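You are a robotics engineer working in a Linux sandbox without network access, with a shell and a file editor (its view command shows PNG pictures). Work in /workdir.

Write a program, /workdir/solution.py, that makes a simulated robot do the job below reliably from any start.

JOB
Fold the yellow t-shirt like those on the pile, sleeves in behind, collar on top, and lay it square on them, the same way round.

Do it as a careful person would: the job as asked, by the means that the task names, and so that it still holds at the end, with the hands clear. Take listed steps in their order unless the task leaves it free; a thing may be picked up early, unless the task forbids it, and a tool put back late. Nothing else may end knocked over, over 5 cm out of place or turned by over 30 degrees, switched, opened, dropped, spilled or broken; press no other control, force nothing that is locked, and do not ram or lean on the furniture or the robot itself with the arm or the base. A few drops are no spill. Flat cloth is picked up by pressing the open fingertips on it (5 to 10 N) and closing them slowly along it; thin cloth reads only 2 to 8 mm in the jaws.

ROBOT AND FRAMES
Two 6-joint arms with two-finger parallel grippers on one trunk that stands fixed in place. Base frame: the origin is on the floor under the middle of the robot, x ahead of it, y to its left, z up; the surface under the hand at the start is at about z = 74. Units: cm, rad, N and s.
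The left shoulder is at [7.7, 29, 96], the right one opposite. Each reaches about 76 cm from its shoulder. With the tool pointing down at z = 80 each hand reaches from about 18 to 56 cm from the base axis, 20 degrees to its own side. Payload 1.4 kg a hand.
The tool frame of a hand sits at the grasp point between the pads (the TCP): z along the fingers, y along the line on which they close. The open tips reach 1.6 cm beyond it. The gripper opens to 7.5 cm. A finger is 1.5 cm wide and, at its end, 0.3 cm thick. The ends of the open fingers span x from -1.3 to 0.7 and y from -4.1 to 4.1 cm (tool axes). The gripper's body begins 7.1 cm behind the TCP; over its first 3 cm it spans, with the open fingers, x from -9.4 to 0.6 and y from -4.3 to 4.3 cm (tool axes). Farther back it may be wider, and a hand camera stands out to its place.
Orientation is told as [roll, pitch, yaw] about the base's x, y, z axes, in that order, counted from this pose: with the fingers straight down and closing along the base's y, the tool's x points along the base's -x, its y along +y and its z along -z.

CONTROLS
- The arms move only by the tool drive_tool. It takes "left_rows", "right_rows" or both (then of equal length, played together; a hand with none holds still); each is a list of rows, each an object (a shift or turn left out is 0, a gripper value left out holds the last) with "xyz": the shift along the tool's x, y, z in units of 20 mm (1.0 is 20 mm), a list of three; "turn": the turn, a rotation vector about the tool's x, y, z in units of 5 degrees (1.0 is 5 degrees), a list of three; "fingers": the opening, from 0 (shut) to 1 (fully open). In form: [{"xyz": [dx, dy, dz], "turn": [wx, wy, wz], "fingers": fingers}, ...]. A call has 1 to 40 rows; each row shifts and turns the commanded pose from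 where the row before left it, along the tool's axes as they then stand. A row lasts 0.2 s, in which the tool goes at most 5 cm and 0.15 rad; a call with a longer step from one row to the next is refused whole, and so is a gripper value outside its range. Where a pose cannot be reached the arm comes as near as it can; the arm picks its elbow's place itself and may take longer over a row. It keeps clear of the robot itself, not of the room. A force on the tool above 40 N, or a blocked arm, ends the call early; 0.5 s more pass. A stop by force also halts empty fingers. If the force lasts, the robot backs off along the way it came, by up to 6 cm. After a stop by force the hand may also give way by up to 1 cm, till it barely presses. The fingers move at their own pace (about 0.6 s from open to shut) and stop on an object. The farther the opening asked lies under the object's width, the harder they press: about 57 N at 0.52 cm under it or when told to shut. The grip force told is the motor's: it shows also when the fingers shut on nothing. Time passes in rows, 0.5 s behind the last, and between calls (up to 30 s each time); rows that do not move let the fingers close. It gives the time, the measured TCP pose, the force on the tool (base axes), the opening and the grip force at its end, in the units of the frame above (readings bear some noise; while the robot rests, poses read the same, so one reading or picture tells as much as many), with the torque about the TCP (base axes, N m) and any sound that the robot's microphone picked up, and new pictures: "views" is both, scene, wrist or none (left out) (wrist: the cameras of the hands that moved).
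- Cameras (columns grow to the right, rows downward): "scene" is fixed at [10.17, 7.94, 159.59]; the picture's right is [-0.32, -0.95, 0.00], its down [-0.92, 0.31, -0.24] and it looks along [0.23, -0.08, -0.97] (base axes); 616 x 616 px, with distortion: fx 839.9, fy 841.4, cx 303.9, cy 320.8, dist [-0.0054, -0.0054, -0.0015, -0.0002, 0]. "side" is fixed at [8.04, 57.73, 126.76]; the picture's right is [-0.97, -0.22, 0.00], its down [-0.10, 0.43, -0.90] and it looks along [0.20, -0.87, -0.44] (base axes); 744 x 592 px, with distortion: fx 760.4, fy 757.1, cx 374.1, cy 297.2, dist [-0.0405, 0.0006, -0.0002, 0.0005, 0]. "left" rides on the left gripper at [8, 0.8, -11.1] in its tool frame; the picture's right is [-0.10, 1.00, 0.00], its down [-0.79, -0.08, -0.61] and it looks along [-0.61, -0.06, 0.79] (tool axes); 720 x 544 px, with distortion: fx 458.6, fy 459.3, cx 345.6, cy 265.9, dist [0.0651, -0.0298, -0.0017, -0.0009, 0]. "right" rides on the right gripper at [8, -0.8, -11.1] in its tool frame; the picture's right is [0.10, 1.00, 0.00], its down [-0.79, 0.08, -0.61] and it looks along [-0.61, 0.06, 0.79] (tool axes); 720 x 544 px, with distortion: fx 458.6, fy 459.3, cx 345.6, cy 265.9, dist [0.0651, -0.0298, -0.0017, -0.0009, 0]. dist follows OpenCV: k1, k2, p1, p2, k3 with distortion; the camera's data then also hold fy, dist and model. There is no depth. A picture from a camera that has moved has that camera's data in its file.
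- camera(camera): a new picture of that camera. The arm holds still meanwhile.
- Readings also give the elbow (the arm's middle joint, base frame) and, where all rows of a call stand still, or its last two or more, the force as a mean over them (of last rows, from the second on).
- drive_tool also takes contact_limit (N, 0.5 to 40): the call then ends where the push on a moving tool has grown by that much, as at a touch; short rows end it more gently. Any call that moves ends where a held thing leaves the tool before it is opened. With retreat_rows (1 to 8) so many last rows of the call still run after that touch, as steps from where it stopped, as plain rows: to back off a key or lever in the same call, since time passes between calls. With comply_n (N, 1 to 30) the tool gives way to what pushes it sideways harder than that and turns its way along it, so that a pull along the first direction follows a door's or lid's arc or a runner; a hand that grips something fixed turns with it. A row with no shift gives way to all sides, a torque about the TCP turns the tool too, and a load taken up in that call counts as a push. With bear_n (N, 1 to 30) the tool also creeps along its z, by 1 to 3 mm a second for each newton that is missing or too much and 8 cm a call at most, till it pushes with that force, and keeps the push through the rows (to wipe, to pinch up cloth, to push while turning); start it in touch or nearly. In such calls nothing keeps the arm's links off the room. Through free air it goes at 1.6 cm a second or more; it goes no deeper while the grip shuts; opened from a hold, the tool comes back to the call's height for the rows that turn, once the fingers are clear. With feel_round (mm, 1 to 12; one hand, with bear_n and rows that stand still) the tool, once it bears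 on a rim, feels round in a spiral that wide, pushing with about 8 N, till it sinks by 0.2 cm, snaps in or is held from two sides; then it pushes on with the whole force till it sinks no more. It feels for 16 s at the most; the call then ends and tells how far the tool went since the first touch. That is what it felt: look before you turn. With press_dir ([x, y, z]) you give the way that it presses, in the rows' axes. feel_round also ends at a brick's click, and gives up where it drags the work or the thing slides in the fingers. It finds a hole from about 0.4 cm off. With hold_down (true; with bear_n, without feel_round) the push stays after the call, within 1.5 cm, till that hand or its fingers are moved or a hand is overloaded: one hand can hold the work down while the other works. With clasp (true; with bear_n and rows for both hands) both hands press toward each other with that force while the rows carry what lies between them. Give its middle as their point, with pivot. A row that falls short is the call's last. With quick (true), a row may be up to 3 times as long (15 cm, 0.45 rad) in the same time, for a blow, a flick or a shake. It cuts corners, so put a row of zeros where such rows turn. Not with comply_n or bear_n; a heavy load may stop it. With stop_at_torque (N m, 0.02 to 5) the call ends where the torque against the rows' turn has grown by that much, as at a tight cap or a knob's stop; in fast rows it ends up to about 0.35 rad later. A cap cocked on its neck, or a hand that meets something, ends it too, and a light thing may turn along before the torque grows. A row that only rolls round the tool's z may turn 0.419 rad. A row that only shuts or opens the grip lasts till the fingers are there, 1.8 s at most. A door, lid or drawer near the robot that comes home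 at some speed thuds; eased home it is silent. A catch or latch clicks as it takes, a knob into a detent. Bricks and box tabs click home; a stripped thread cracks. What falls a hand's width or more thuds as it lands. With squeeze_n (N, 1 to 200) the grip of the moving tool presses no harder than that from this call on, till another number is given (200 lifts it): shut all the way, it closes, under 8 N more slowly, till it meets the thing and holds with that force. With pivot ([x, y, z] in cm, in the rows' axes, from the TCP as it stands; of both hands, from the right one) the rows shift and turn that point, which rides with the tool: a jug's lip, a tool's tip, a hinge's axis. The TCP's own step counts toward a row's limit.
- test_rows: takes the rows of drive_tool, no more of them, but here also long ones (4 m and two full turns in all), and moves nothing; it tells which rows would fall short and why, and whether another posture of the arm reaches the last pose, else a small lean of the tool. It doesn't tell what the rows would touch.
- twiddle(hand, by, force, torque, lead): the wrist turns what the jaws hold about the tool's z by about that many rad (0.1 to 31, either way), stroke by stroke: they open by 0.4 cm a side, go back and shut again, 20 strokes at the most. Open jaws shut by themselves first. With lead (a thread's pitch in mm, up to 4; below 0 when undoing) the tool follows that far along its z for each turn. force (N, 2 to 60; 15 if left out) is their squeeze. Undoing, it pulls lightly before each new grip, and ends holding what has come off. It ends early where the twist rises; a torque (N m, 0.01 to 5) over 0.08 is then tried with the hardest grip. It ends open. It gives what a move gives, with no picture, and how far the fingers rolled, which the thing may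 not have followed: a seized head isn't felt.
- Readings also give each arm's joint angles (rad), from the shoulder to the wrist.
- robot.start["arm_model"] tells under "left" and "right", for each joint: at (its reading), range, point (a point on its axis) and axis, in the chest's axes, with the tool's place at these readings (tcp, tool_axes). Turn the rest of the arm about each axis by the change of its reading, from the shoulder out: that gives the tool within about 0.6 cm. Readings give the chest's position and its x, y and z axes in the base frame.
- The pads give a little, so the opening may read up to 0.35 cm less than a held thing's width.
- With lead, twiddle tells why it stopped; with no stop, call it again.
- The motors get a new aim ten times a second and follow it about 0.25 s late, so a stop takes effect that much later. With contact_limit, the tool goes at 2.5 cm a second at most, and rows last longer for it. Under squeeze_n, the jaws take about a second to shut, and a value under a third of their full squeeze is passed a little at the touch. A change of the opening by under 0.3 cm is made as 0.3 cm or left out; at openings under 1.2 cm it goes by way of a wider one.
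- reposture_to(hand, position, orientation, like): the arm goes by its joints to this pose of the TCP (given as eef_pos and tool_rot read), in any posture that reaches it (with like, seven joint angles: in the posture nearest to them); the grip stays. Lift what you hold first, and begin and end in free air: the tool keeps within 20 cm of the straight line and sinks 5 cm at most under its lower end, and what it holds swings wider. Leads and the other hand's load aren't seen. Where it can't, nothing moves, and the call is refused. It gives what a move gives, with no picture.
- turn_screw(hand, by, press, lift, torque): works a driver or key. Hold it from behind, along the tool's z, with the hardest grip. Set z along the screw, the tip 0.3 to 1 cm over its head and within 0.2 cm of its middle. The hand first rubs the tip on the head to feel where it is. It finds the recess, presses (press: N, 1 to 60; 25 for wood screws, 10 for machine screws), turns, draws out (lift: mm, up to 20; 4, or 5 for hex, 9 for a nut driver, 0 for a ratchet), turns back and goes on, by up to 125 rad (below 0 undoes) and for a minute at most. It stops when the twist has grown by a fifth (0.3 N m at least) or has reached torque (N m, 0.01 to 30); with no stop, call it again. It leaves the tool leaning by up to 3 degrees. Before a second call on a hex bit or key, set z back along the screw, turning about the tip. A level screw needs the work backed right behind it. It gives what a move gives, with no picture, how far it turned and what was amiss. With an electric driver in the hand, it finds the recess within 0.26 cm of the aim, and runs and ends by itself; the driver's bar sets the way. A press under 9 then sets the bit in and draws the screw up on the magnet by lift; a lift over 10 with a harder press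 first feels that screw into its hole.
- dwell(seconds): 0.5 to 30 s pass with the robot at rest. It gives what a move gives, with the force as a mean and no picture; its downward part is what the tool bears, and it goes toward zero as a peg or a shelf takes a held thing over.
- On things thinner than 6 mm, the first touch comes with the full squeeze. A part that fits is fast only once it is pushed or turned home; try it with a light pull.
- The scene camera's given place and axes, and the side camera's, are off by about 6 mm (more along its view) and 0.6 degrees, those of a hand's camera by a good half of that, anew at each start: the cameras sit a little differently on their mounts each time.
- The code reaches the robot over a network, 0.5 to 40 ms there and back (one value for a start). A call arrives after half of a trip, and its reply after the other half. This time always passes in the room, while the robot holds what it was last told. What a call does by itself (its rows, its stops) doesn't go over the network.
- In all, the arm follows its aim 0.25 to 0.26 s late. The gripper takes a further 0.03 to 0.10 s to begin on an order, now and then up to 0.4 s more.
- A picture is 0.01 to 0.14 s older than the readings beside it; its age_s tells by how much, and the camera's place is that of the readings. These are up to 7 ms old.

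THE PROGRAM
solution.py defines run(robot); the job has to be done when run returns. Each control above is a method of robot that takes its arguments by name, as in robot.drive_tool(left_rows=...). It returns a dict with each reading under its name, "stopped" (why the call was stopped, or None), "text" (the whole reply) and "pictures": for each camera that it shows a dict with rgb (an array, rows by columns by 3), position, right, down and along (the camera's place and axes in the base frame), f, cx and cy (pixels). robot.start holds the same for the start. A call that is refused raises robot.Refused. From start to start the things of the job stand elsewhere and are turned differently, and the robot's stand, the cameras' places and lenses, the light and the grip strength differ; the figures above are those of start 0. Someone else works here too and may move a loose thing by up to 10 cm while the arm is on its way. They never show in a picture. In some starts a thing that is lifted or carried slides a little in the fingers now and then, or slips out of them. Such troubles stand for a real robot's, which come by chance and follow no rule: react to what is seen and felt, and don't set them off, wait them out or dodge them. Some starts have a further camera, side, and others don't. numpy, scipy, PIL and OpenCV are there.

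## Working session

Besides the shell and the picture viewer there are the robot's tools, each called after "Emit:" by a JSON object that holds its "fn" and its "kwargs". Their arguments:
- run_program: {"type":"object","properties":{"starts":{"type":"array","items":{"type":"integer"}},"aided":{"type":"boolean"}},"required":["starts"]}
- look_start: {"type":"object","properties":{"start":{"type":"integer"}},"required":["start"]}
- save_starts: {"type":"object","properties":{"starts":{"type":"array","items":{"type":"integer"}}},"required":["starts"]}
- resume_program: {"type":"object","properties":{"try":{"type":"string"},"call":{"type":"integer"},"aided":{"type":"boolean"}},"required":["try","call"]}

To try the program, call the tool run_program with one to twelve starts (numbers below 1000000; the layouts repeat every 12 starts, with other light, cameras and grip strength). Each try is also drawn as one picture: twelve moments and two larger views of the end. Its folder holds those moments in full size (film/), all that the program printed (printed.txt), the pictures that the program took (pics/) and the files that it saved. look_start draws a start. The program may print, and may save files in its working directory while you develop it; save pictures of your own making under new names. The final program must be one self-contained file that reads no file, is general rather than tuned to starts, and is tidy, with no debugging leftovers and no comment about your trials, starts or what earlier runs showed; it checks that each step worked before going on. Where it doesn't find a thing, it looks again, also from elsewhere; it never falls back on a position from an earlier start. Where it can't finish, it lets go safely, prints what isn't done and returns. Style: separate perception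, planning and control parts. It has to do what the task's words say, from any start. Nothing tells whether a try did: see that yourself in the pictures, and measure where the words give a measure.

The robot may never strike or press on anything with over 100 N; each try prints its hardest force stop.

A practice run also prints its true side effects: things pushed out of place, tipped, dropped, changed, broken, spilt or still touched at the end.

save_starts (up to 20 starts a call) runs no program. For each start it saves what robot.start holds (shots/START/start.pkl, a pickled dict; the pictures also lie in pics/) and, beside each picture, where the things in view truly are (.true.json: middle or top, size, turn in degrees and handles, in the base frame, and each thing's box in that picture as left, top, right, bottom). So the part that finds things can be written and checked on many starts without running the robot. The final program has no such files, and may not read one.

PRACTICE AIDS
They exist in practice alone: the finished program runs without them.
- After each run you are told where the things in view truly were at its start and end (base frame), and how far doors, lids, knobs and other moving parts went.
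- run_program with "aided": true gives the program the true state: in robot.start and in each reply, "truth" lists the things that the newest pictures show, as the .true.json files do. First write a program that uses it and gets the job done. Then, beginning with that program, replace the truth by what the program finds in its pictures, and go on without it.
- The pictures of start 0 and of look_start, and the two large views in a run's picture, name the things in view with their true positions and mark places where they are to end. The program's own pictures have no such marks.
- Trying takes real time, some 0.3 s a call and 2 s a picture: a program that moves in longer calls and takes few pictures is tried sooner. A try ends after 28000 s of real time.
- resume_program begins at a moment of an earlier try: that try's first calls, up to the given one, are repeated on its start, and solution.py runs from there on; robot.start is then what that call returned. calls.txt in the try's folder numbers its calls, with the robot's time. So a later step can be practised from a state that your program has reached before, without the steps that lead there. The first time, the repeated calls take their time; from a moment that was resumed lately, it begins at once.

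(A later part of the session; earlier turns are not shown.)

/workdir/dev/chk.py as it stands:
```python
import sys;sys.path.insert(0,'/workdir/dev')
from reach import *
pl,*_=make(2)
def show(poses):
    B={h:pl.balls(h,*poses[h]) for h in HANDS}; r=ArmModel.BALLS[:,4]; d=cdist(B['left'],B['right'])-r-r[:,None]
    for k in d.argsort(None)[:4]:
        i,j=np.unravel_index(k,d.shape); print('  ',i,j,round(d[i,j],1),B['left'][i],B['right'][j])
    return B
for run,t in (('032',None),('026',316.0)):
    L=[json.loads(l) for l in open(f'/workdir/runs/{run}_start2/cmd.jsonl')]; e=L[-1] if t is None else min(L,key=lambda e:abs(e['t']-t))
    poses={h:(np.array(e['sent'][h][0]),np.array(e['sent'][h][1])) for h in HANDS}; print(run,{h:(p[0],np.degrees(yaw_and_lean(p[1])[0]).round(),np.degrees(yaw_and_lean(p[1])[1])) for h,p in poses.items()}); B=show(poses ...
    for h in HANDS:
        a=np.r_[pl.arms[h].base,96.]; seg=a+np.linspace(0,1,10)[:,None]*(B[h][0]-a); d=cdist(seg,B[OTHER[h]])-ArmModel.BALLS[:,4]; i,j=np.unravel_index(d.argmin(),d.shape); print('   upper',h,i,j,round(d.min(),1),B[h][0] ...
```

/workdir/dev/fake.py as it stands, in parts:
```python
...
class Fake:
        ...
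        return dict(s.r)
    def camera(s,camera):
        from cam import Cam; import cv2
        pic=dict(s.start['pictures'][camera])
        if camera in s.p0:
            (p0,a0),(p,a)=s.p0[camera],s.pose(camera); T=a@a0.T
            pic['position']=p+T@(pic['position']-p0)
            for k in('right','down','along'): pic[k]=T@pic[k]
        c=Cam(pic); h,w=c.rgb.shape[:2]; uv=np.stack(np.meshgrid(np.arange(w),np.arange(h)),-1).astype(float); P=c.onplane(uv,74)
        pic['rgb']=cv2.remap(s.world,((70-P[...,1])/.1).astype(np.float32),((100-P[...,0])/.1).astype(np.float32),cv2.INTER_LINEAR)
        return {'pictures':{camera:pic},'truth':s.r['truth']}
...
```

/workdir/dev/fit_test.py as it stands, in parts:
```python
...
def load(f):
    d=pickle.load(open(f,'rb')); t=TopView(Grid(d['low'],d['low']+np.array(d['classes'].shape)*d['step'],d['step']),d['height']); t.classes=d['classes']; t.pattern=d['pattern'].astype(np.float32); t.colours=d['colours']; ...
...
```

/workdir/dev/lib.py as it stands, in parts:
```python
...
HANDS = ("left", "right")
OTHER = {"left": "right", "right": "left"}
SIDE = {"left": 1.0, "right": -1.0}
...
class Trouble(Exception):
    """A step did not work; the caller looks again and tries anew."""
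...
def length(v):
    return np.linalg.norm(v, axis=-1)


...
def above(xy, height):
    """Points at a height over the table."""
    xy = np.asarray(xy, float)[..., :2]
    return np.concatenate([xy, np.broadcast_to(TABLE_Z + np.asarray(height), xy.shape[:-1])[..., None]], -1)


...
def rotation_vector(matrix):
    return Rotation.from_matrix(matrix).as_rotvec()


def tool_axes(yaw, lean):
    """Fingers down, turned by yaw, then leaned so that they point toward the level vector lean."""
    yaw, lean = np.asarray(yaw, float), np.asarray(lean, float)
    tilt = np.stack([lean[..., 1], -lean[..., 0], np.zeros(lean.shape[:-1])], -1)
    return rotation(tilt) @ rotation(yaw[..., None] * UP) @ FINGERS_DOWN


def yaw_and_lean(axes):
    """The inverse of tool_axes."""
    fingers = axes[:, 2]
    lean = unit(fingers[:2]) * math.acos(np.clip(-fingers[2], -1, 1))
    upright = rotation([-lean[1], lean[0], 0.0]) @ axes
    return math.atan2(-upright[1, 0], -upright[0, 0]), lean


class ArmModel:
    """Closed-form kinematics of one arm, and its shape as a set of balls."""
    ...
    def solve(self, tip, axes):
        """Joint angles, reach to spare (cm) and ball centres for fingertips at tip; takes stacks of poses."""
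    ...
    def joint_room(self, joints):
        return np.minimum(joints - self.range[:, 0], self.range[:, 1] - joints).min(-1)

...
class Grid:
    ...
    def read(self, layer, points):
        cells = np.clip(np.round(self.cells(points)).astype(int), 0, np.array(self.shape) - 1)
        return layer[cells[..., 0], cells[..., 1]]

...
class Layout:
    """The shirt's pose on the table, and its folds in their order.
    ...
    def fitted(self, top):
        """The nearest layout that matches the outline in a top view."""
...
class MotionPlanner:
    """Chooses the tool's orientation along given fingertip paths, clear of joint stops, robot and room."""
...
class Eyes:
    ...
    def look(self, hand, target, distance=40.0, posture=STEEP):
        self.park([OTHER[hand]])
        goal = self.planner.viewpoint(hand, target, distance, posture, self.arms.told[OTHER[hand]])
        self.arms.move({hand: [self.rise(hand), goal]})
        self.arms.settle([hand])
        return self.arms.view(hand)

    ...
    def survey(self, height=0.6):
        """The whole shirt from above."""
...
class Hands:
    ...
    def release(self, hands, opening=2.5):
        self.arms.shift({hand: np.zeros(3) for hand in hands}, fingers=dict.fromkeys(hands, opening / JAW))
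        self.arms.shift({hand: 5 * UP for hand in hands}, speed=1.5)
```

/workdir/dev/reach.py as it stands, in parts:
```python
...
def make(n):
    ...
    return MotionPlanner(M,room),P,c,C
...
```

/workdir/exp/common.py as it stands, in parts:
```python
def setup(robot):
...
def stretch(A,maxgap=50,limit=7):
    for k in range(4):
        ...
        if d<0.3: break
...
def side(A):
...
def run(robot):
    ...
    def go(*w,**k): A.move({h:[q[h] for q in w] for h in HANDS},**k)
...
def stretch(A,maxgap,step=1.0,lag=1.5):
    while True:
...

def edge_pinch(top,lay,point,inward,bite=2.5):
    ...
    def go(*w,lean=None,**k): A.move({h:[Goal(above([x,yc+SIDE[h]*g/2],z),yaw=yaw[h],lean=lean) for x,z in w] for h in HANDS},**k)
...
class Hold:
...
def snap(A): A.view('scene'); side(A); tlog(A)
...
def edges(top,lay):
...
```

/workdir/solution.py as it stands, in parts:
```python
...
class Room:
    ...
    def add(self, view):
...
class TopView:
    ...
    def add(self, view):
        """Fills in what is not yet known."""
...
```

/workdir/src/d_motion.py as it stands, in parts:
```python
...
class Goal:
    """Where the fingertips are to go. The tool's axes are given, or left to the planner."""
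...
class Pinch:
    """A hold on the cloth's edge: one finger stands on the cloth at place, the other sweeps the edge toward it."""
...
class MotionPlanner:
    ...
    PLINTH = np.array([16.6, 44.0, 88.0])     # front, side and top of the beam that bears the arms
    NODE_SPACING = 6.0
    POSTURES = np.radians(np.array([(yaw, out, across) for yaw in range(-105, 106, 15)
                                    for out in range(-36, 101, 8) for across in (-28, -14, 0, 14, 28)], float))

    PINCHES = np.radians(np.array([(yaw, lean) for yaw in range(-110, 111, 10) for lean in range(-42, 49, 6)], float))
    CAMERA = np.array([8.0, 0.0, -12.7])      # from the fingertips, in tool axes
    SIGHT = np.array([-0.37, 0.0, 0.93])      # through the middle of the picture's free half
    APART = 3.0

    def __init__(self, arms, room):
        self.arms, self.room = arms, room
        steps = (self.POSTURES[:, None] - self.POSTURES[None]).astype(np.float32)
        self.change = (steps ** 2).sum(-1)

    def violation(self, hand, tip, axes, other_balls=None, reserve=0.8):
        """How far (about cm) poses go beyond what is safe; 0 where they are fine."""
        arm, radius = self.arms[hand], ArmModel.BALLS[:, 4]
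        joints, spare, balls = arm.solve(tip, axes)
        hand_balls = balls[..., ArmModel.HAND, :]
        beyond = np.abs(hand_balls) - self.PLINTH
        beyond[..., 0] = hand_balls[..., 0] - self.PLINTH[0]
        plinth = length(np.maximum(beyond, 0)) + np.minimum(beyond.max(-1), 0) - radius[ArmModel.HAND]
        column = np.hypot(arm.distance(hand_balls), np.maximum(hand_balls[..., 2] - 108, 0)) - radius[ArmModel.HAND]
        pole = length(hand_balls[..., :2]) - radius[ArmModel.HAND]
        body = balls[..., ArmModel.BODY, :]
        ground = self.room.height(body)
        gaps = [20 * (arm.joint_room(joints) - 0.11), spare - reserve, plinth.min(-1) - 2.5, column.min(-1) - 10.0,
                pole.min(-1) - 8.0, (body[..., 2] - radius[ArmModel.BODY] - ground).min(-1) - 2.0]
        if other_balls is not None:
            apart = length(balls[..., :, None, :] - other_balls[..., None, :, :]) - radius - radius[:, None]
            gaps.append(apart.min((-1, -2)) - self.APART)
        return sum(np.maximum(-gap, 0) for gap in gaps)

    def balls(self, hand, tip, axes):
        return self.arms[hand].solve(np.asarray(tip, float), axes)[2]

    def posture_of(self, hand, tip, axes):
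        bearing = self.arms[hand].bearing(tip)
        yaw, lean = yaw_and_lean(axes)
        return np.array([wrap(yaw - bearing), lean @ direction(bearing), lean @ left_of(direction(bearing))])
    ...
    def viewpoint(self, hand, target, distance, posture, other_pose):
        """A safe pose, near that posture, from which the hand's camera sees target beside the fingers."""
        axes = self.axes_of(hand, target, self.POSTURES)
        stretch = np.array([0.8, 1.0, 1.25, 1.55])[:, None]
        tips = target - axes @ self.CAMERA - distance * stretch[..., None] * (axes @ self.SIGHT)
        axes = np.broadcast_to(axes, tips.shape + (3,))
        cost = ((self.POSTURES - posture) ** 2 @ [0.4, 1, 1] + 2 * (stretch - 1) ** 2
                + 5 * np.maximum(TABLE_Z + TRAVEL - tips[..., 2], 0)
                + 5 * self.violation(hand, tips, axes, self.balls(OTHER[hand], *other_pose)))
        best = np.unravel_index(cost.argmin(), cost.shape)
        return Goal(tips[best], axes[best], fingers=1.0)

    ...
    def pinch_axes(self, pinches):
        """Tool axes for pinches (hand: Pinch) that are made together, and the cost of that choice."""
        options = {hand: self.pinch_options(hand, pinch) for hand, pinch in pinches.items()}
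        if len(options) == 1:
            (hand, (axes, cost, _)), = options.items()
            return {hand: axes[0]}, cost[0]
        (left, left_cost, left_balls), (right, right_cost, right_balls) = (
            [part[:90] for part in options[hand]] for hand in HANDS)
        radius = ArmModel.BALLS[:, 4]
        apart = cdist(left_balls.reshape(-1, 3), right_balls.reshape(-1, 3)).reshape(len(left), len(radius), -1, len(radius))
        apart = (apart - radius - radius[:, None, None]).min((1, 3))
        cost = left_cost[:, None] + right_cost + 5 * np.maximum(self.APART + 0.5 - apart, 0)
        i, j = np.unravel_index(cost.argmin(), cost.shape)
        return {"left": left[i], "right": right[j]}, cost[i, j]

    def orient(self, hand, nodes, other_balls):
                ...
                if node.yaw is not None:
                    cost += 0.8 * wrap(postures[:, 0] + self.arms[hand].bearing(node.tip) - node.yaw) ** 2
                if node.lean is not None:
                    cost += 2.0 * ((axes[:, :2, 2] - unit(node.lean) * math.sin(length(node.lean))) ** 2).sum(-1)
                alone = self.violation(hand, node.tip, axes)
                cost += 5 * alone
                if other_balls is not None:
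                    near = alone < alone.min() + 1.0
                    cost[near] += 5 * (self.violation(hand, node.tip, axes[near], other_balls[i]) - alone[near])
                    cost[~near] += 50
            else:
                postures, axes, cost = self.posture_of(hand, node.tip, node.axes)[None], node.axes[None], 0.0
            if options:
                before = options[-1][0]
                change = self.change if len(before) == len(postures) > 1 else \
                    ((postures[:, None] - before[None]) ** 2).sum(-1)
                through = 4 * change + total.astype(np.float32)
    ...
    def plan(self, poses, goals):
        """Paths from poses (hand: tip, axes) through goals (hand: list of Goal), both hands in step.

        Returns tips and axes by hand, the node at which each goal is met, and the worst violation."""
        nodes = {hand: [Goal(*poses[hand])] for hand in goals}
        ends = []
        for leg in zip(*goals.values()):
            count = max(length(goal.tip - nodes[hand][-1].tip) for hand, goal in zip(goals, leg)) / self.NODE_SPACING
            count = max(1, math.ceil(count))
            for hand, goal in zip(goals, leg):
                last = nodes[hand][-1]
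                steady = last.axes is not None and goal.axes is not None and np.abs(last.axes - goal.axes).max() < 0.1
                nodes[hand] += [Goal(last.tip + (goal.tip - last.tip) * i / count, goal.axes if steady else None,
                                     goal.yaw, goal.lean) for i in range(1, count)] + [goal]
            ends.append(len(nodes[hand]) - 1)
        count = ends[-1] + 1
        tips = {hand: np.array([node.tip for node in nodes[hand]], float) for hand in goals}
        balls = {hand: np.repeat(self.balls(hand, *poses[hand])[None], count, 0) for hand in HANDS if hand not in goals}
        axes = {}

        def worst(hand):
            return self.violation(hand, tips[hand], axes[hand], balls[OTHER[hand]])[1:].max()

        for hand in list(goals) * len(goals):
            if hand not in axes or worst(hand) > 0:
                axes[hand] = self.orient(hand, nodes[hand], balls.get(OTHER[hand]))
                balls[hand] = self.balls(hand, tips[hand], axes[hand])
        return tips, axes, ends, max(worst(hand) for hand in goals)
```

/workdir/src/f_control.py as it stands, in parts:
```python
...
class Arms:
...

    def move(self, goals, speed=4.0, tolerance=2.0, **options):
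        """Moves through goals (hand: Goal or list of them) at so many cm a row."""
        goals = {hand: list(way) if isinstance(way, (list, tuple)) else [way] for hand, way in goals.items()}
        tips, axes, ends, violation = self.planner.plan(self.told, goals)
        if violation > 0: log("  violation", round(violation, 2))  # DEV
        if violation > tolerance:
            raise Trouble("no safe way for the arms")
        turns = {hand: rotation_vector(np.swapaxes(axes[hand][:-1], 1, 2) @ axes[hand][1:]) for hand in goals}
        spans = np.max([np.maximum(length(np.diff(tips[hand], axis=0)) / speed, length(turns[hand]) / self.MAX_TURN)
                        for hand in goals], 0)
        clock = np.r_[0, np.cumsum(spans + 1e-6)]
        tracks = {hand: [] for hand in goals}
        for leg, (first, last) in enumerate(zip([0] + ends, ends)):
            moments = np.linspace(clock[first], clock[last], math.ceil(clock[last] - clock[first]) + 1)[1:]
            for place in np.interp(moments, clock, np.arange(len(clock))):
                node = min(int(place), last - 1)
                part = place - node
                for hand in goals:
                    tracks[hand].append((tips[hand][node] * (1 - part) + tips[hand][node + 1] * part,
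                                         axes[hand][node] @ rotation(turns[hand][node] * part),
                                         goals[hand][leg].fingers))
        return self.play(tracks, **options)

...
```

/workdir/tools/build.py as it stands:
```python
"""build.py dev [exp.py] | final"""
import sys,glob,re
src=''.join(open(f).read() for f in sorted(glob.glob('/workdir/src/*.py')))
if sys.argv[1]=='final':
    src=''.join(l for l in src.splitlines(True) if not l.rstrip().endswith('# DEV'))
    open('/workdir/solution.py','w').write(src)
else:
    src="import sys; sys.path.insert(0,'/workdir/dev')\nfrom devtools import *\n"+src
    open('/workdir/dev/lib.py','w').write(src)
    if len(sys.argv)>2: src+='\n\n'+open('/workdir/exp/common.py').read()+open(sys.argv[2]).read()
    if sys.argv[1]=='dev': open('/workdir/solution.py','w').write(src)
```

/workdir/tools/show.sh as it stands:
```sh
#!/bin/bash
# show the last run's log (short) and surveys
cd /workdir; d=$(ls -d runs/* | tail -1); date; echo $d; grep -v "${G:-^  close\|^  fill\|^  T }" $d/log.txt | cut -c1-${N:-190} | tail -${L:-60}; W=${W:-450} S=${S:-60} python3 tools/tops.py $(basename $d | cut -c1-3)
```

View /workdir/v/c.jpg

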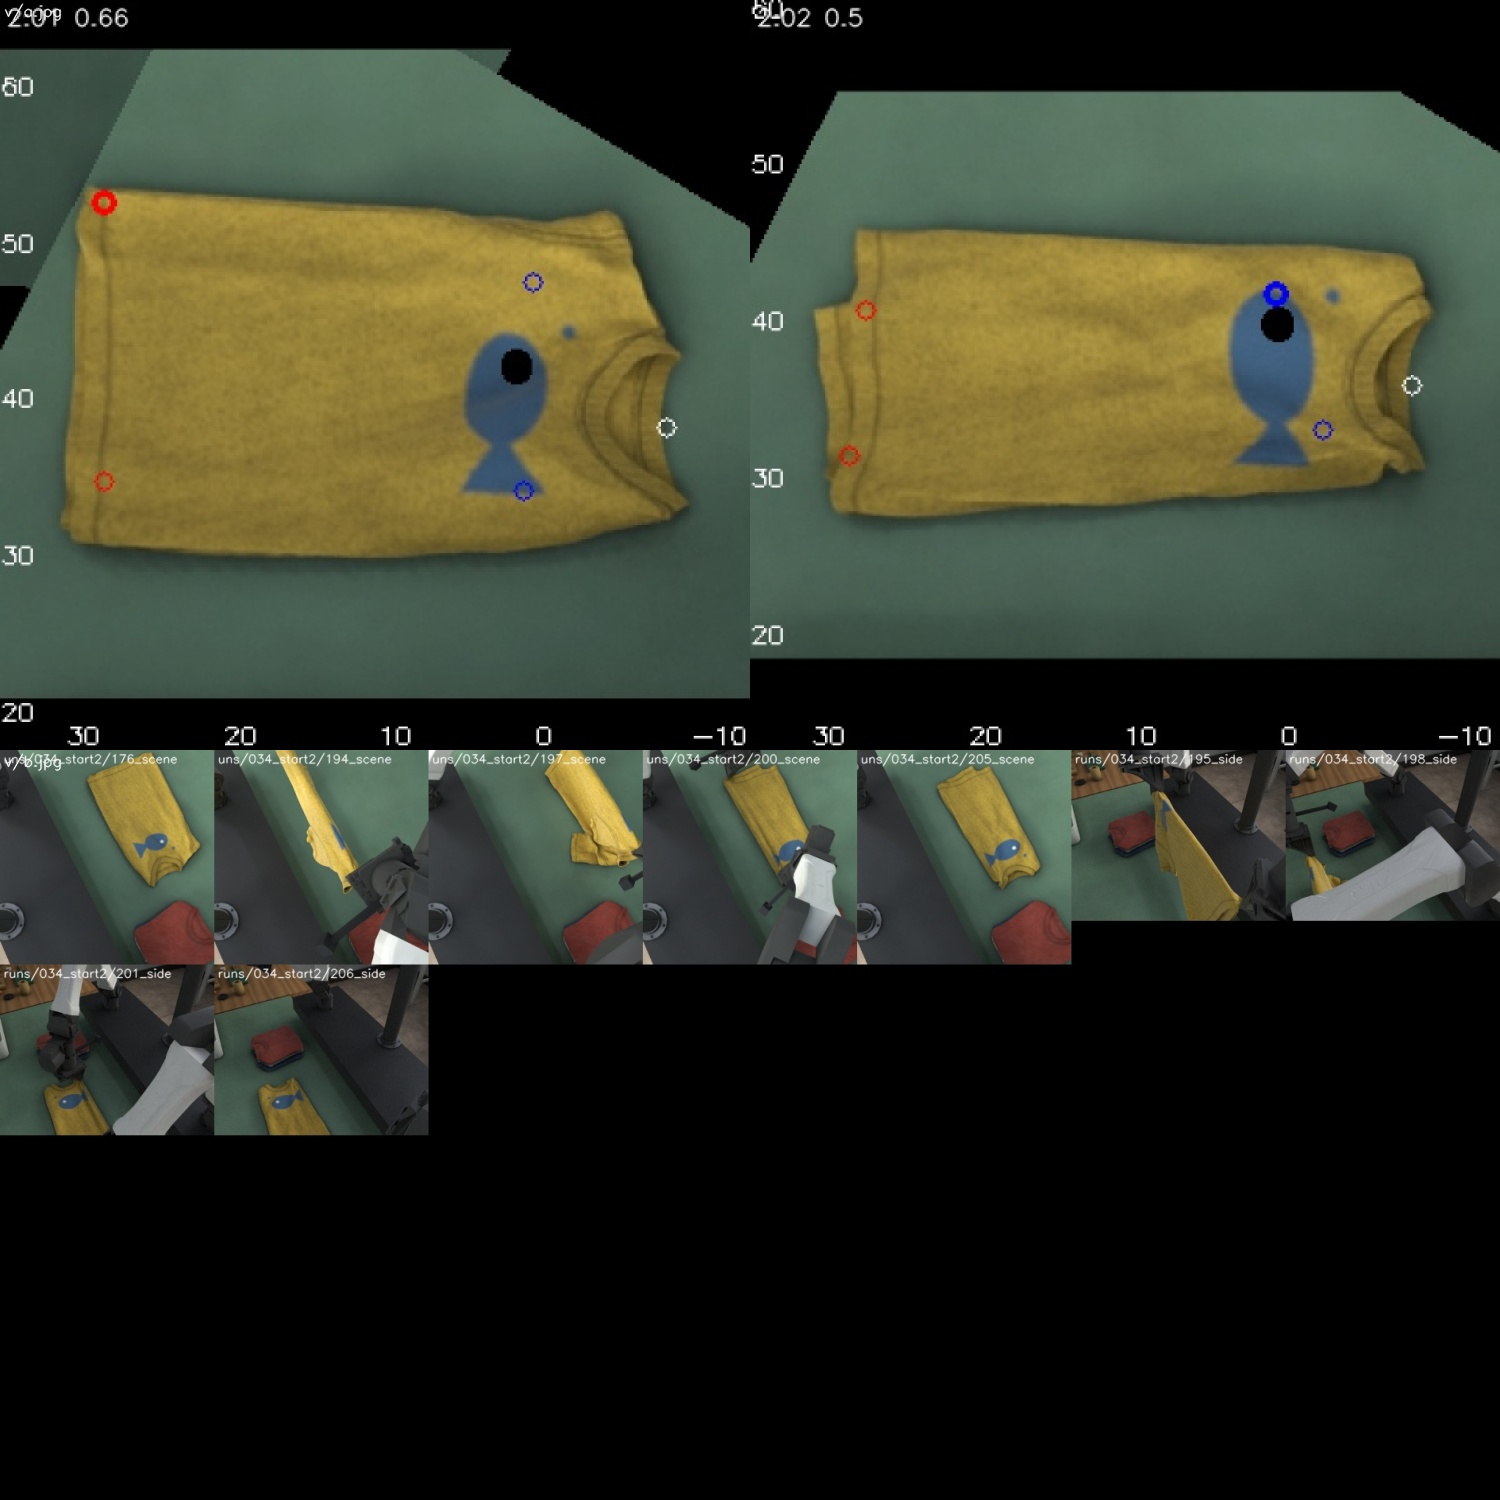

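```bash
cd /workdir && sed -i "s/for run,t in (('032',None),('026',316.0)):/for run,t in (('034',None),):/" dev/chk.py && python3 dev/chk.py; grep "^t=" runs/034_start2/log.txt | tail -2 | cut -c1-400; ls runs/034_start2/film; python3 tools/sheet.py v/b.jpg 2 700 $(ls runs/034_start2/film/* | tail -1) start0/pics/000_side.png
```

```text
034 {'left': (array([45.2,  8.6, 81.9]), -91.0, array([ 5., -4.])), 'right': (array([30.9, 10.9, 80.7]), 79.0, array([3. , 8.6]))}
   3 4 1.3 [ 35.6  11.6 110.4] [ 28.4   8.3 107.2]
   2 4 3.7 [ 30.3  14.3 116.6] [ 28.4   8.3 107.2]
   3 7 4.1 [ 35.6  11.6 110.4] [ 36.7  20.6 106. ]
   12 12 4.1 [41.3  7.8 91.8] [33.6 10.2 91.1]
   upper left 9 4 14.5 [ 17.4  22.6 108.4] [ 33.1  43.1  78.3  52.3  89.4 -57.5]
   upper right 9 3 31.9 [ 13.9 -16.5 106.1] [ 59.7  53.6  61.4  56.1  88.3 -19.3]
t=321.9 (2s) l:[ 28.6 43.8 100. ] e[ 0.6 -0.2 0. ] 1.6d F[-3. -0. -1.] w7.5 r:[ 28. -44.1 99.4] e[ 0. -0.1 -0.6] 1.3d F[-2. 0. -1.] w7.5  
t=328.8 (6s) l:[44.8 11. 82.1] e[0. 0. 0.] 0.0d F[-1. 0. 1.] w7.5 r:[29.4 13.2 81.5] e[0. 0. 0.] 0.0d F[-2. -3. -0.] w7.5  {'left hand out of reach, approached as far as the arm can': 'row 23 (row 23: the arm would meet the other arm; short by 0.6 cm and 0.035 rad)'}
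00_277s.png
01_281s.png
02_281s.png
03_297s.png
04_308s.png
05_308s.png
06_313s.png
07_313s.png
08_316s.png
09_322s.png
10_322s.png
11_329s.png
```

View /workdir/runs/034_start2/film.png

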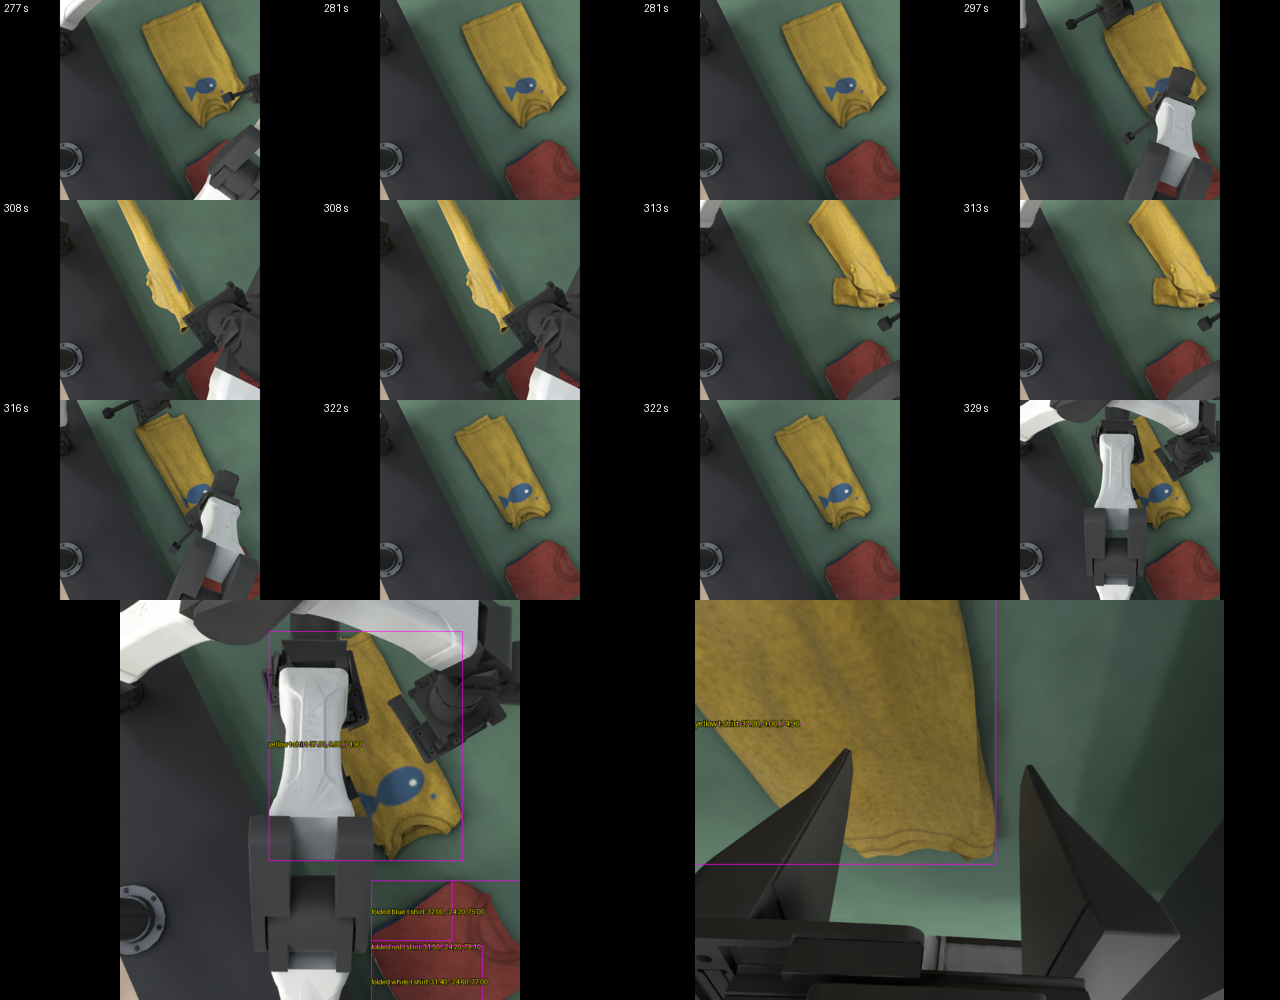

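```bash
cd /workdir && cat runs/014_start0/solution.py | tail -22 | cut -c1-220; python3 - <<'E'
import json
seen=set()
for l in open('/workdir/runs/014_start0/samples.jsonl'):
    e=json.loads(l); k=e['text'][:25]
    if k not in seen and len(seen)<4: seen.add(k); print(repr(e['text'][:500])); print(e.keys())
E
```

```text
        if two:
            c=np.array([rng.uniform(28,58),rng.uniform(-15,20),rng.choice([77,77,85,rng.uniform(77,125)])]); a=rng.uniform(-1.7,1.7); d=np.array([np.sin(a),np.cos(a),0])
            for h in HANDS:
                s=sample(h,c+d*SIDE[h]*16)
                if s is not None: way[h]=[s,(c+d*SIDE[h]*1,s[1])]
            if len(way)<2: continue
        else:
            h=rng.choice(HANDS); p=np.array([32,SIDE[h]*rng.uniform(5,55),rng.choice([77,77,rng.uniform(77,115)])]); s=sample(h,p)
            if s is None: continue
            way[h]=[s,(p-[24,0,0],s[1])]
        args={}; poses={}
        for h,(a,b) in way.items():
            p0,R0=g.cmd[h]; path=[]
            for i in range(1,7): path.append((p0+(a[0]-p0)*i/6,R0@rotvec(Rot.from_matrix(R0.T@a[1]).as_rotvec()*i/6)))
            for i in range(1,31): path.append((a[0]+(b[0]-a[0])*i/30,a[1]))
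            rows=[]; p,R=p0,R0
            for q,Q in path:
                rows.append({'xyz':(R.T@(q-p)/2).tolist(),'turn':(Rot.from_matrix(R.T@Q).as_rotvec()/np.radians(5)).tolist()}); p,R=q,Q
            args[h+'_rows']=rows; poses[h]=[(q.tolist(),Q.tolist()) for q,Q in path]
        if min(g.kin[h].margin(np.array(q),np.array(Q)) for h in poses for q,Q in poses[h][:22])<0.04: continue
        r=robot.test_rows(**args)
        f.write(json.dumps({'poses':poses,'text':r['text']})+'\n'); f.flush()
"right hand would fall short: row 15, 16, 17, 18, 19, 20, 21, 22, 23, 24, 25, 26, 27, 28, 29, 30, 31, 32, 33, 34, 35, 36 (row 15: the arm would meet the robot's body; short by 0.9 cm and 0.0 rad; no clear posture reaches the last pose from here)"
dict_keys(['poses', 'text'])
'every row is in reach'
dict_keys(['poses', 'text'])
'left hand would fall short: row 28 (row 28: the arm would meet the other arm; short by 0.4 cm and 0.0 rad; another posture of the arm reaches the last pose)'
dict_keys(['poses', 'text'])
```

```bash
cd /workdir && python3 - <<'E'
p='src/d_motion.py'; s=open(p).read()
s=s.replace("    APART = 3.0\n","")
s=s.replace("""        self.change = (steps ** 2).sum(-1)

    def violation(self, hand, tip, axes, other_balls=None, reserve=0.8):""","""        self.change = (steps ** 2).sum(-1)
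        self.caution = 0.0       # cm added to the margins, where the robot refuses a path

    def violation(self, hand, tip, axes, reserve=0.8):""")
old=s[s.index("        gaps = [20 *"):s.index("    def balls(self")]
new='''        gaps = [20 * (arm.joint_room(joints) - 0.11), spare - reserve, plinth.min(-1) - 2.5, column.min(-1) - 10.0,
                pole.min(-1) - 8.0]
        return (sum(np.maximum(self.caution - gap, 0) for gap in gaps)
                + np.maximum(2.0 - (body[..., 2] - radius[ArmModel.BODY] - ground).min(-1), 0))

    def crowding(self, balls, other_balls):
        """Like violation, for the gap between the arms, for every pair of poses; a wide gap is liked best."""
        radius = ArmModel.BALLS[:, 4]
        gaps = cdist(balls.reshape(-1, 3), other_balls.reshape(-1, 3)).reshape(balls.shape[:-1] + (-1, len(radius)))
        gap = (gaps - radius - radius[:, None, None]).min((-1, -3)) - self.caution
        return np.maximum(3.0 - gap, 0) + 0.004 * np.clip(9.0 - gap, 0, 6) ** 2

'''
s=s.replace(old,new)
s=s.replace("""                + 5 * self.violation(hand, tips, axes, self.balls(OTHER[hand], *other_pose)))""","""                + 5 * self.violation(hand, tips, axes)
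                + 5 * self.crowding(self.balls(hand, tips, axes), self.balls(OTHER[hand], *other_pose))[..., 0])""")
old=s[s.index("        radius = ArmModel.BALLS[:, 4]\n        apart = cdist(left_balls"):s.index("        i, j = np.unravel_index(cost.argmin(), cost.shape)\n        return {\"left\"")]
s=s.replace(old,"        cost = left_cost[:, None] + right_cost + 5 * self.crowding(left_balls, right_balls)\n")
s=s.replace("""                    cost[near] += 5 * (self.violation(hand, node.tip, axes[near], other_balls[i]) - alone[near])""","""                    cost[near] += 5 * self.crowding(self.balls(hand, node.tip, axes[near]), other_balls[i])[:, 0]""")
s=s.replace("""            return self.violation(hand, tips[hand], axes[hand], balls[OTHER[hand]])[1:].max()""","""            crowding = np.diagonal(self.crowding(balls[hand], balls[OTHER[hand]]))
            return (self.violation(hand, tips[hand], axes[hand]) + crowding)[1:].max()""")
s=s.replace("if hand not in axes or worst(hand) > 0:","if hand not in axes or worst(hand) > 0.05:")
open(p,'w').write(s)
p='src/f_control.py'; s=open(p).read()
old=s[s.index("        tips, axes, ends, violation = self.planner.plan"):s.index("        turns = {hand: rotation_vector(np.swapaxes")]
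s=s.replace(old,"        tips, axes, ends = self.checked_plan(goals, tolerance)\n")
s=s.replace('''    def move(self, goals,''','''    def checked_plan(self, goals, tolerance):
        """A plan that the robot itself finds in reach; margins are widened until it does."""
        for caution in (0.0, 1.2, 2.5):
            self.planner.caution = caution
            tips, axes, ends, violation = self.planner.plan(self.told, goals)
            self.planner.caution = 0.0
            if violation > 0.15: log("  violation", round(violation, 2))  # DEV
            if violation > tolerance + 2 * caution:
                break
            nodes = np.unique(np.linspace(1, ends[-1], self.MAX_ROWS).round().astype(int))
            rows = {hand + "_rows": self.rows(hand, [(tips[hand][i], axes[hand][i], None) for i in nodes])[0]
                    for hand in goals}
            verdict = self.robot.test_rows(**rows)["text"]
            if "fall short" not in verdict:
                return tips, axes, ends
            log("  TEST", verdict[:200])  # DEV
        raise Trouble("no safe way for the arms")

    def move(self, goals,''')
open(p,'w').write(s)
p='dev/fake.py'; s=open(p).read()
s=s.replace("    def camera(s,camera):","    def test_rows(s,**k): return {'text':'every row is in reach'}\n    def camera(s,camera):")
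open(p,'w').write(s)
E
cut -c1-60 runs/034_start2/calls.txt | tail -6
cat > exp/e8.py <<'E'
def main(robot):
    A,E,Hd,room=setup(robot)
    top=E.survey(); lay=Layout(np.array([37,12.]),-np.pi/2,np.array([[-np.pi/2,8.5],[np.pi/2,8.5]])).fitted(top); log(lay); edges(top,lay)
    pin={'left':edge_pinch(top,lay,np.array([17.5,7]),np.array([0,-1.])),'right':edge_pinch(top,lay,np.array([17.5,-9]),np.array([0,1.]))}
    H=Hold(A,Hd,top,pin); H.go((0,8),(0,23)); snap(A); H.stretch()
    H.go((0,19),(-5,15)); snap(A); H.go((-11,10),(-18,3)); snap(A); Hd.release(HANDS)
    top=E.survey(1.5); side(A)
    E.look('right',above(top.centre,2),30,(0,0.9,0)); E.look('left',above(top.centre,2),30,(0,0.9,0))
E
python3 tools/build.py dev exp/e8.py; python3 - <<'E'
import sys; sys.path[:0]=['/workdir/dev']
from reach import *
import importlib,subprocess
subprocess.run('python3 tools/build.py lib',shell=True,cwd='/workdir')
E
python3 - <<'E'
import sys,time; sys.path[:0]=['/workdir/dev']
from reach import *
pl,*_=make(2)
t=time.time(); ax,c=pl.pinch_axes({'left':Pinch(np.array([43,11.2]),np.array([1.,0])),'right':Pinch(np.array([30.8,12.3]),np.array([-1.,0]))}); print(c,[np.degrees(np.r_[yaw_and_lean(a)[0],yaw_and_lean(a)[1]]) for a in ax.values()],time.time()-t)
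poses={h:(np.array([28.,44*SIDE[h],100]),tool_axes(-0.6*SIDE[h],np.zeros(2))) for h in HANDS}
t=time.time(); r=pl.plan(poses,{h:[Goal(above(p,13)),Goal(above(p,5),ax[h])] for h,p in (('left',[44.9,11.2]),('right',[28.9,12.3]))}); print(r[3],time.time()-t)
E
```

```text
166 317.2 s drive_tool
167 318.5 s drive_tool
168 321.9 s drive_tool
169 322.0 s camera
170 322.5 s camera
171 328.8 s drive_tool
0.5052892355056899 [array([-85.8,   0. ,   0. ]), array([91.5, -0.3, 12. ])] 0.08176040649414062
0.09671474388604677 0.5215575695037842
```

Emit:
{"fn": "resume_program", "kwargs": {"try": "034_start2", "call": 168, "aided": true}}

```text
start 2: the program ran to its end; ended at 335 s after 8 calls; force stops 0; side effects: given tee is still touched; picture: runs/035_start2/film.png
truly, at the start (base frame, cm): yellow t-shirt middle [36.7, 1.5, 76.2], its own corners (two of the hem, then the upper outer ends) [[32.2, -4.2, 75.7], [31.8, -1.0, 74.1], [37.6, -1.3, 74.1], [29.4, 10.5, 74.1]], the middle of its top edge [39.8, 3.7, 74.4], 23% lying open; folded red t-shirt middle [31.5, -24.2, 79.1], turned -86.0 degrees; folded white t-shirt middle [31.4, -24.6, 77.0], turned -85.0 degrees; folded blue t-shirt middle [32.0, -24.2, 75.0], turned -88.0 degrees
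truly, at the end (base frame, cm): yellow t-shirt middle [37.1, 9.1, 74.9], its own corners (two of the hem, then the upper outer ends) [[40.8, 27.7, 74.2], [31.5, 28.8, 74.2], [42.0, 1.6, 75.0], [33.1, -1.4, 74.2]], the middle of its top edge [36.2, -7.1, 74.2], 50% lying open; folded blue t-shirt middle [32.0, -24.2, 75.0], turned -88.0 degrees; folded red t-shirt middle [31.5, -24.2, 79.1], turned -86.0 degrees; folded white t-shirt middle [31.4, -24.6, 77.0], turned -85.0 degrees
EXC
```

```bash
cd /workdir && G="^  fill\|^  gap\|^t=" W=480 S=48 L=40 tools/show.sh; d=$(ls -d runs/* | tail -1); python3 tools/sheet.py v/b.jpg 4 420 $(ls $d/pics/*scene.png | tail -4) $(ls $d/pics/*side.png | tail -4) $(ls $d/pics/*right.png | tail -1) $(ls $d/pics/*left.png | tail -1) v/a.jpg
```

```text
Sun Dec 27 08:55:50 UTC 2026
runs/035_start2
resumed /workdir/runs/034_start2/cmd.jsonl
  T [[40.8, 27.7, 74.2], [31.5, 28.8, 74.2], [41.8, 1.5, 75.3], [33.1, -1.5, 74.1]] [36.0, -7.2, 74.2] 0.5 77.0
  SURVEY 1 area 625 t 321.9
Layout(middle=array([37.8, 10.6]), turn=-1.6556400334027597, folds=array([[-1.4,  9.1],
       [ 1.6,  7.4]]), misfit=0.35630391138343054)
  edges [[-11.4, 6.7], [-10.5, 7.2], [-9.5, 7.5], [-8.0, 7.9]] [-1.1 37.2]
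  pinch {'left': (array([42.9, 11.7]), -85.0, array([0., 0.])), 'right': (array([30.8, 12.7]), 82.0, array([ 1.7, 11.9]))} 0.5
  close left [0.4 0.6] 0.71
  close right [ 0.  -0.6] 0.56
call last):
  File "solution.py", line 1120, in run
    try: main(robot)
         ~~~~^^^^^^^
  File "solution.py", line 1226, in main
    H=Hold(A,Hd,top,pin); H.go((0,8),(0,23)); snap(A); H.stretch()
  File "solution.py", line 1203, in __init__
    Hd.pinch(top,pin); s.A=A; s.yaw=yaws(A,HANDS); d=pin['left'].place-pin['right'].place; s.g=length(d); s.line=heading(d); s.mid=(pin['left'].place+pin['right'].place)/2; s.h=s.line-np.pi/
    ~~~~~~~~^^^^^^^^^
  File "solution.py", line 1083, in pinch
    self.arms.play({hand: wait + shut}, bear_n=press, press_dir=(axes.T @ -UP).tolist())
    ~~~~~~~~~~~~~~^^^^^^^^^^^^^^^^^^^^^^^^^^^^^^^^^^^^^^^^^^^^^^^^^^^^^^^^^^^^^^^^^^^^^^
  File "solution.py", line 902, in play
    raise Trouble("a move ended early: " + str(stopped))
<run_path>.Trouble: a move ended early: row 15 (row 15: the arm would meet the robot's body; short by 0.2 cm and 0.0 rad)
ls: cannot access 'runs/035_start2/pics/*side.png': No such file or directory
```

View /workdir/v/b.jpg

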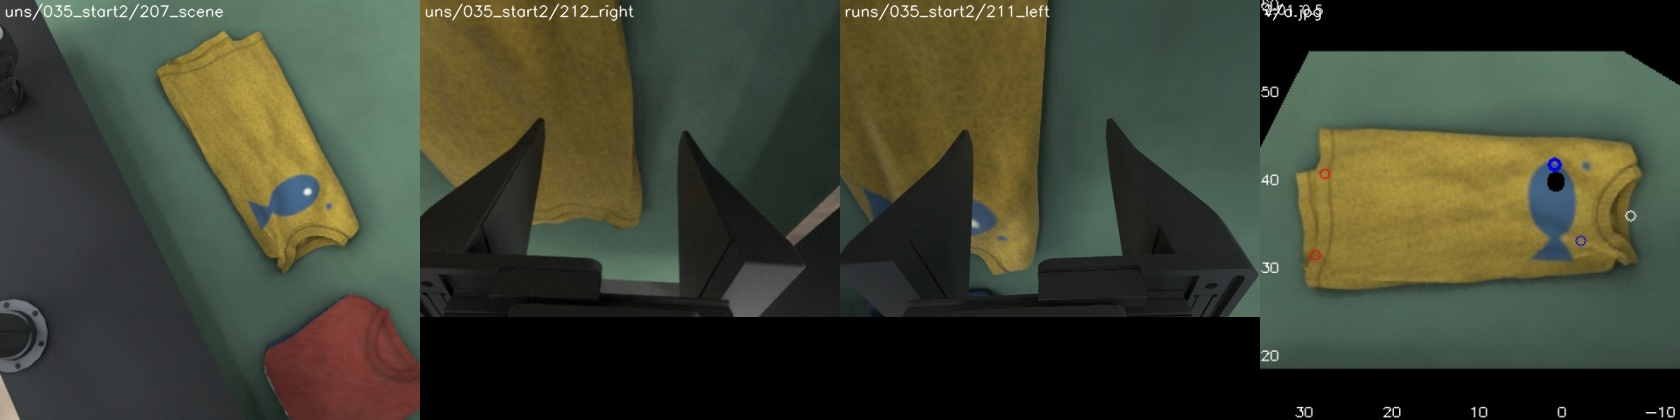

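```bash
cd /workdir && grep "^t=" runs/035_start2/log.txt | tail -4 | cut -c1-300; python3 - <<'E'
import sys,time; sys.path[:0]=['/workdir/dev']
from reach import *
pl,*_=make(2)
L=[json.loads(l) for l in open('/workdir/runs/035_start2/cmd.jsonl')]; e=L[-1]
for h in HANDS:
    p=(np.array(e['sent'][h][0]),np.array(e['sent'][h][1])); print(h,p[0],np.degrees(pl.arms[h].solve(*p)[0])); print(np.c_[pl.balls(h,*p),ArmModel.BALLS[:,4]][:11])
d=np.load('/workdir/dev/col.npz'); BF,BS=d['BF'],d['BS']
S=ArmModel.BALLS[:,1:].copy(); link=ArmModel.BALLS[:,0].astype(int)
c=np.einsum('nkij,kj->nki',BF[:,link],np.c_[S[:,:3],np.ones(len(S))])
b=np.abs(c)-MotionPlanner.PLINTH; b[...,0]=c[...,0]-16.6; g=length(np.maximum(b,0))+np.minimum(b.max(-1),0)-S[:,3]
bad=(BS<0)&(g[:,4:].min(1)>2.5); print(bad.sum(),(BS<0).sum()); print(np.c_[BF[bad,3,:,3],c[bad,1],g[bad].min(1),g[bad].argmin(1)][:25])
E
```

```text
t=329.3 (83s) l:[44.9 11.5 78.8] e[ 0. -0. 0.] 0.7d F[-2. 1. 0.] w7.5 r:[29.6 13.8 78.7] e[ 0.4 0.5 -0. ] 2.0d F[-2. -3. 0.] w7.5  
t=330.0 (0s) l:[44.9 11.5 78.8] e[0. 0. 0.] 0.7d F[-1. 1. 2.] w7.5 r:[29.1 12.9 78.6] e[-0.1 -0.3 -0.1] 0.5d F[-3. -4. 0.] w7.5  
t=331.3 (3s) l:[44.6 11.5 76.9] e[0.1 0.1 0.1] 0.7d F[-0. 1. 1.] w3.81 r:[28.8 13. 76.8] e[-0.2 -0.6 -0. ] 1.2d F[-0. -2. 2.] w3.78  
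t=334.9 (7s) l:[44.4 11.5 74.5] e[0. 0. 0.] 0.0d F[ 3. -2. 10.] w2.26  {'left hand out of reach, approached as far as the arm can': "row 15 (row 15: the arm would meet the robot's body; short by 0.2 cm and 0.0 rad)"}
left [44.7  9.2 74.2] [ 33.   51.6  81.6  43.   89.8 -56.2]
[[ 18.8  21.7 106.5   4. ]
 [ 25.   17.6 112.4   5.1]
 [ 32.7  12.9 111.9   4.2]
 [ 36.8  11.  104.5   3.8]
 [ 40.5   7.6 100.7   3.5]
 [ 52.7  -0.3  92.2   2.8]
 [ 53.1  -0.3  87.1   2. ]
 [ 52.2  -1.2  98.2   2.2]
 [ 48.    2.7  92.8   2. ]
 [ 44.2   6.3  92.4   1.5]
 [ 44.1   6.1  87.4   3.5]]
right [30.5 11.3 76. ] [ 59.3  57.   66.   47.8  84.5 -24. ]
[[ 14.3 -16.  105.2   4. ]
 [ 18.3  -9.2 110.4   5.1]
 [ 22.7  -1.4 111.5   4.2]
 [ 25.1   3.8 105.    3.8]
 [ 28.6   8.1 102.5   3.5]
 [ 36.4  21.3  95.4   2.8]
 [ 36.6  22.1  90.4   2. ]
 [ 37.   20.4 101.3   2.2]
 [ 33.6  16.5  95.5   2. ]
 [ 30.2  12.6  94.6   1.5]
 [ 30.9  12.3  89.5   3.5]]
176 1842
[[ 24.  -35.2  86.5  -8.5 -32.5 116.4   2.9  15. ]
 [ 21.6 -18.2  88.3  -3.1 -42.6 115.7   2.8  15. ]
 [  9.6 -24.3  96.1   2.  -43.9 116.6   6.3  19. ]
 [ 20.8  15.   98.4   6.3  37.2 120.7   7.5  15. ]
 [  8.8 -18.2  94.2   0.6 -43.4 116.6   4.8  20. ]
 [ 14.4   5.7 103.2   7.   35.1 121.4  12.3  20. ]
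 [ 23.2  42.1  88.7  -1.3  19.  117.6   3.7  19. ]
 [ 21.6  26.1 100.5 -14.2  20.9 106.6  10.2  15. ]
 [  9.6  -7.  110.1   8.3 -34.6 121.4  18.5  15. ]
 [ 12.  -37.2  94.5  -1.1 -19.7 118.1   5.3  20. ]
 [ 26.4  35.4  87.6  -3.6  26.6 119.4   5.4  15. ]
 [ 12.  -22.3  98.2  -4.4 -38.9 117.3   9.   19. ]
 [ 14.4 -24.   95.1  -4.6 -37.4 117.8   5.9  19. ]
 [ 16.  -35.4  92.7   2.6 -31.3 121.8   3.6  20. ]
 [ 23.2  26.6  95.8   0.1  49.2 110.4   5.4  18. ]
 [  9.6 -19.3  95.6  -2.1 -40.7 117.4   6.3  20. ]
 [ 22.4  22.2 103.1 -14.3  39.2 106.4  10.7   0. ]
 [ 13.6 -35.4  92.7  -4.7 -17.8 115.1   3.1  20. ]
 [ 24.  -28.8  88.2   0.9 -28.9 121.4   6.1  20. ]
 [ 17.6   7.3  98.8   5.1  25.5 122.3   4.9   6. ]
 [ 21.6 -21.3  85.8  -1.1 -33.8 120.4   3.7  19. ]
 [ 20.8 -30.2  94.7 -13.1 -37.9 109.6   4.3  19. ]
 [  8.   14.8  95.    6.3  43.  117.7   5.4  20. ]
 [ 20.   34.8  94.9  -0.5  22.4 119.5   4.9  19. ]
 [ 17.6 -26.   94.   -2.4 -41.1 117.    4.1  19. ]]
```

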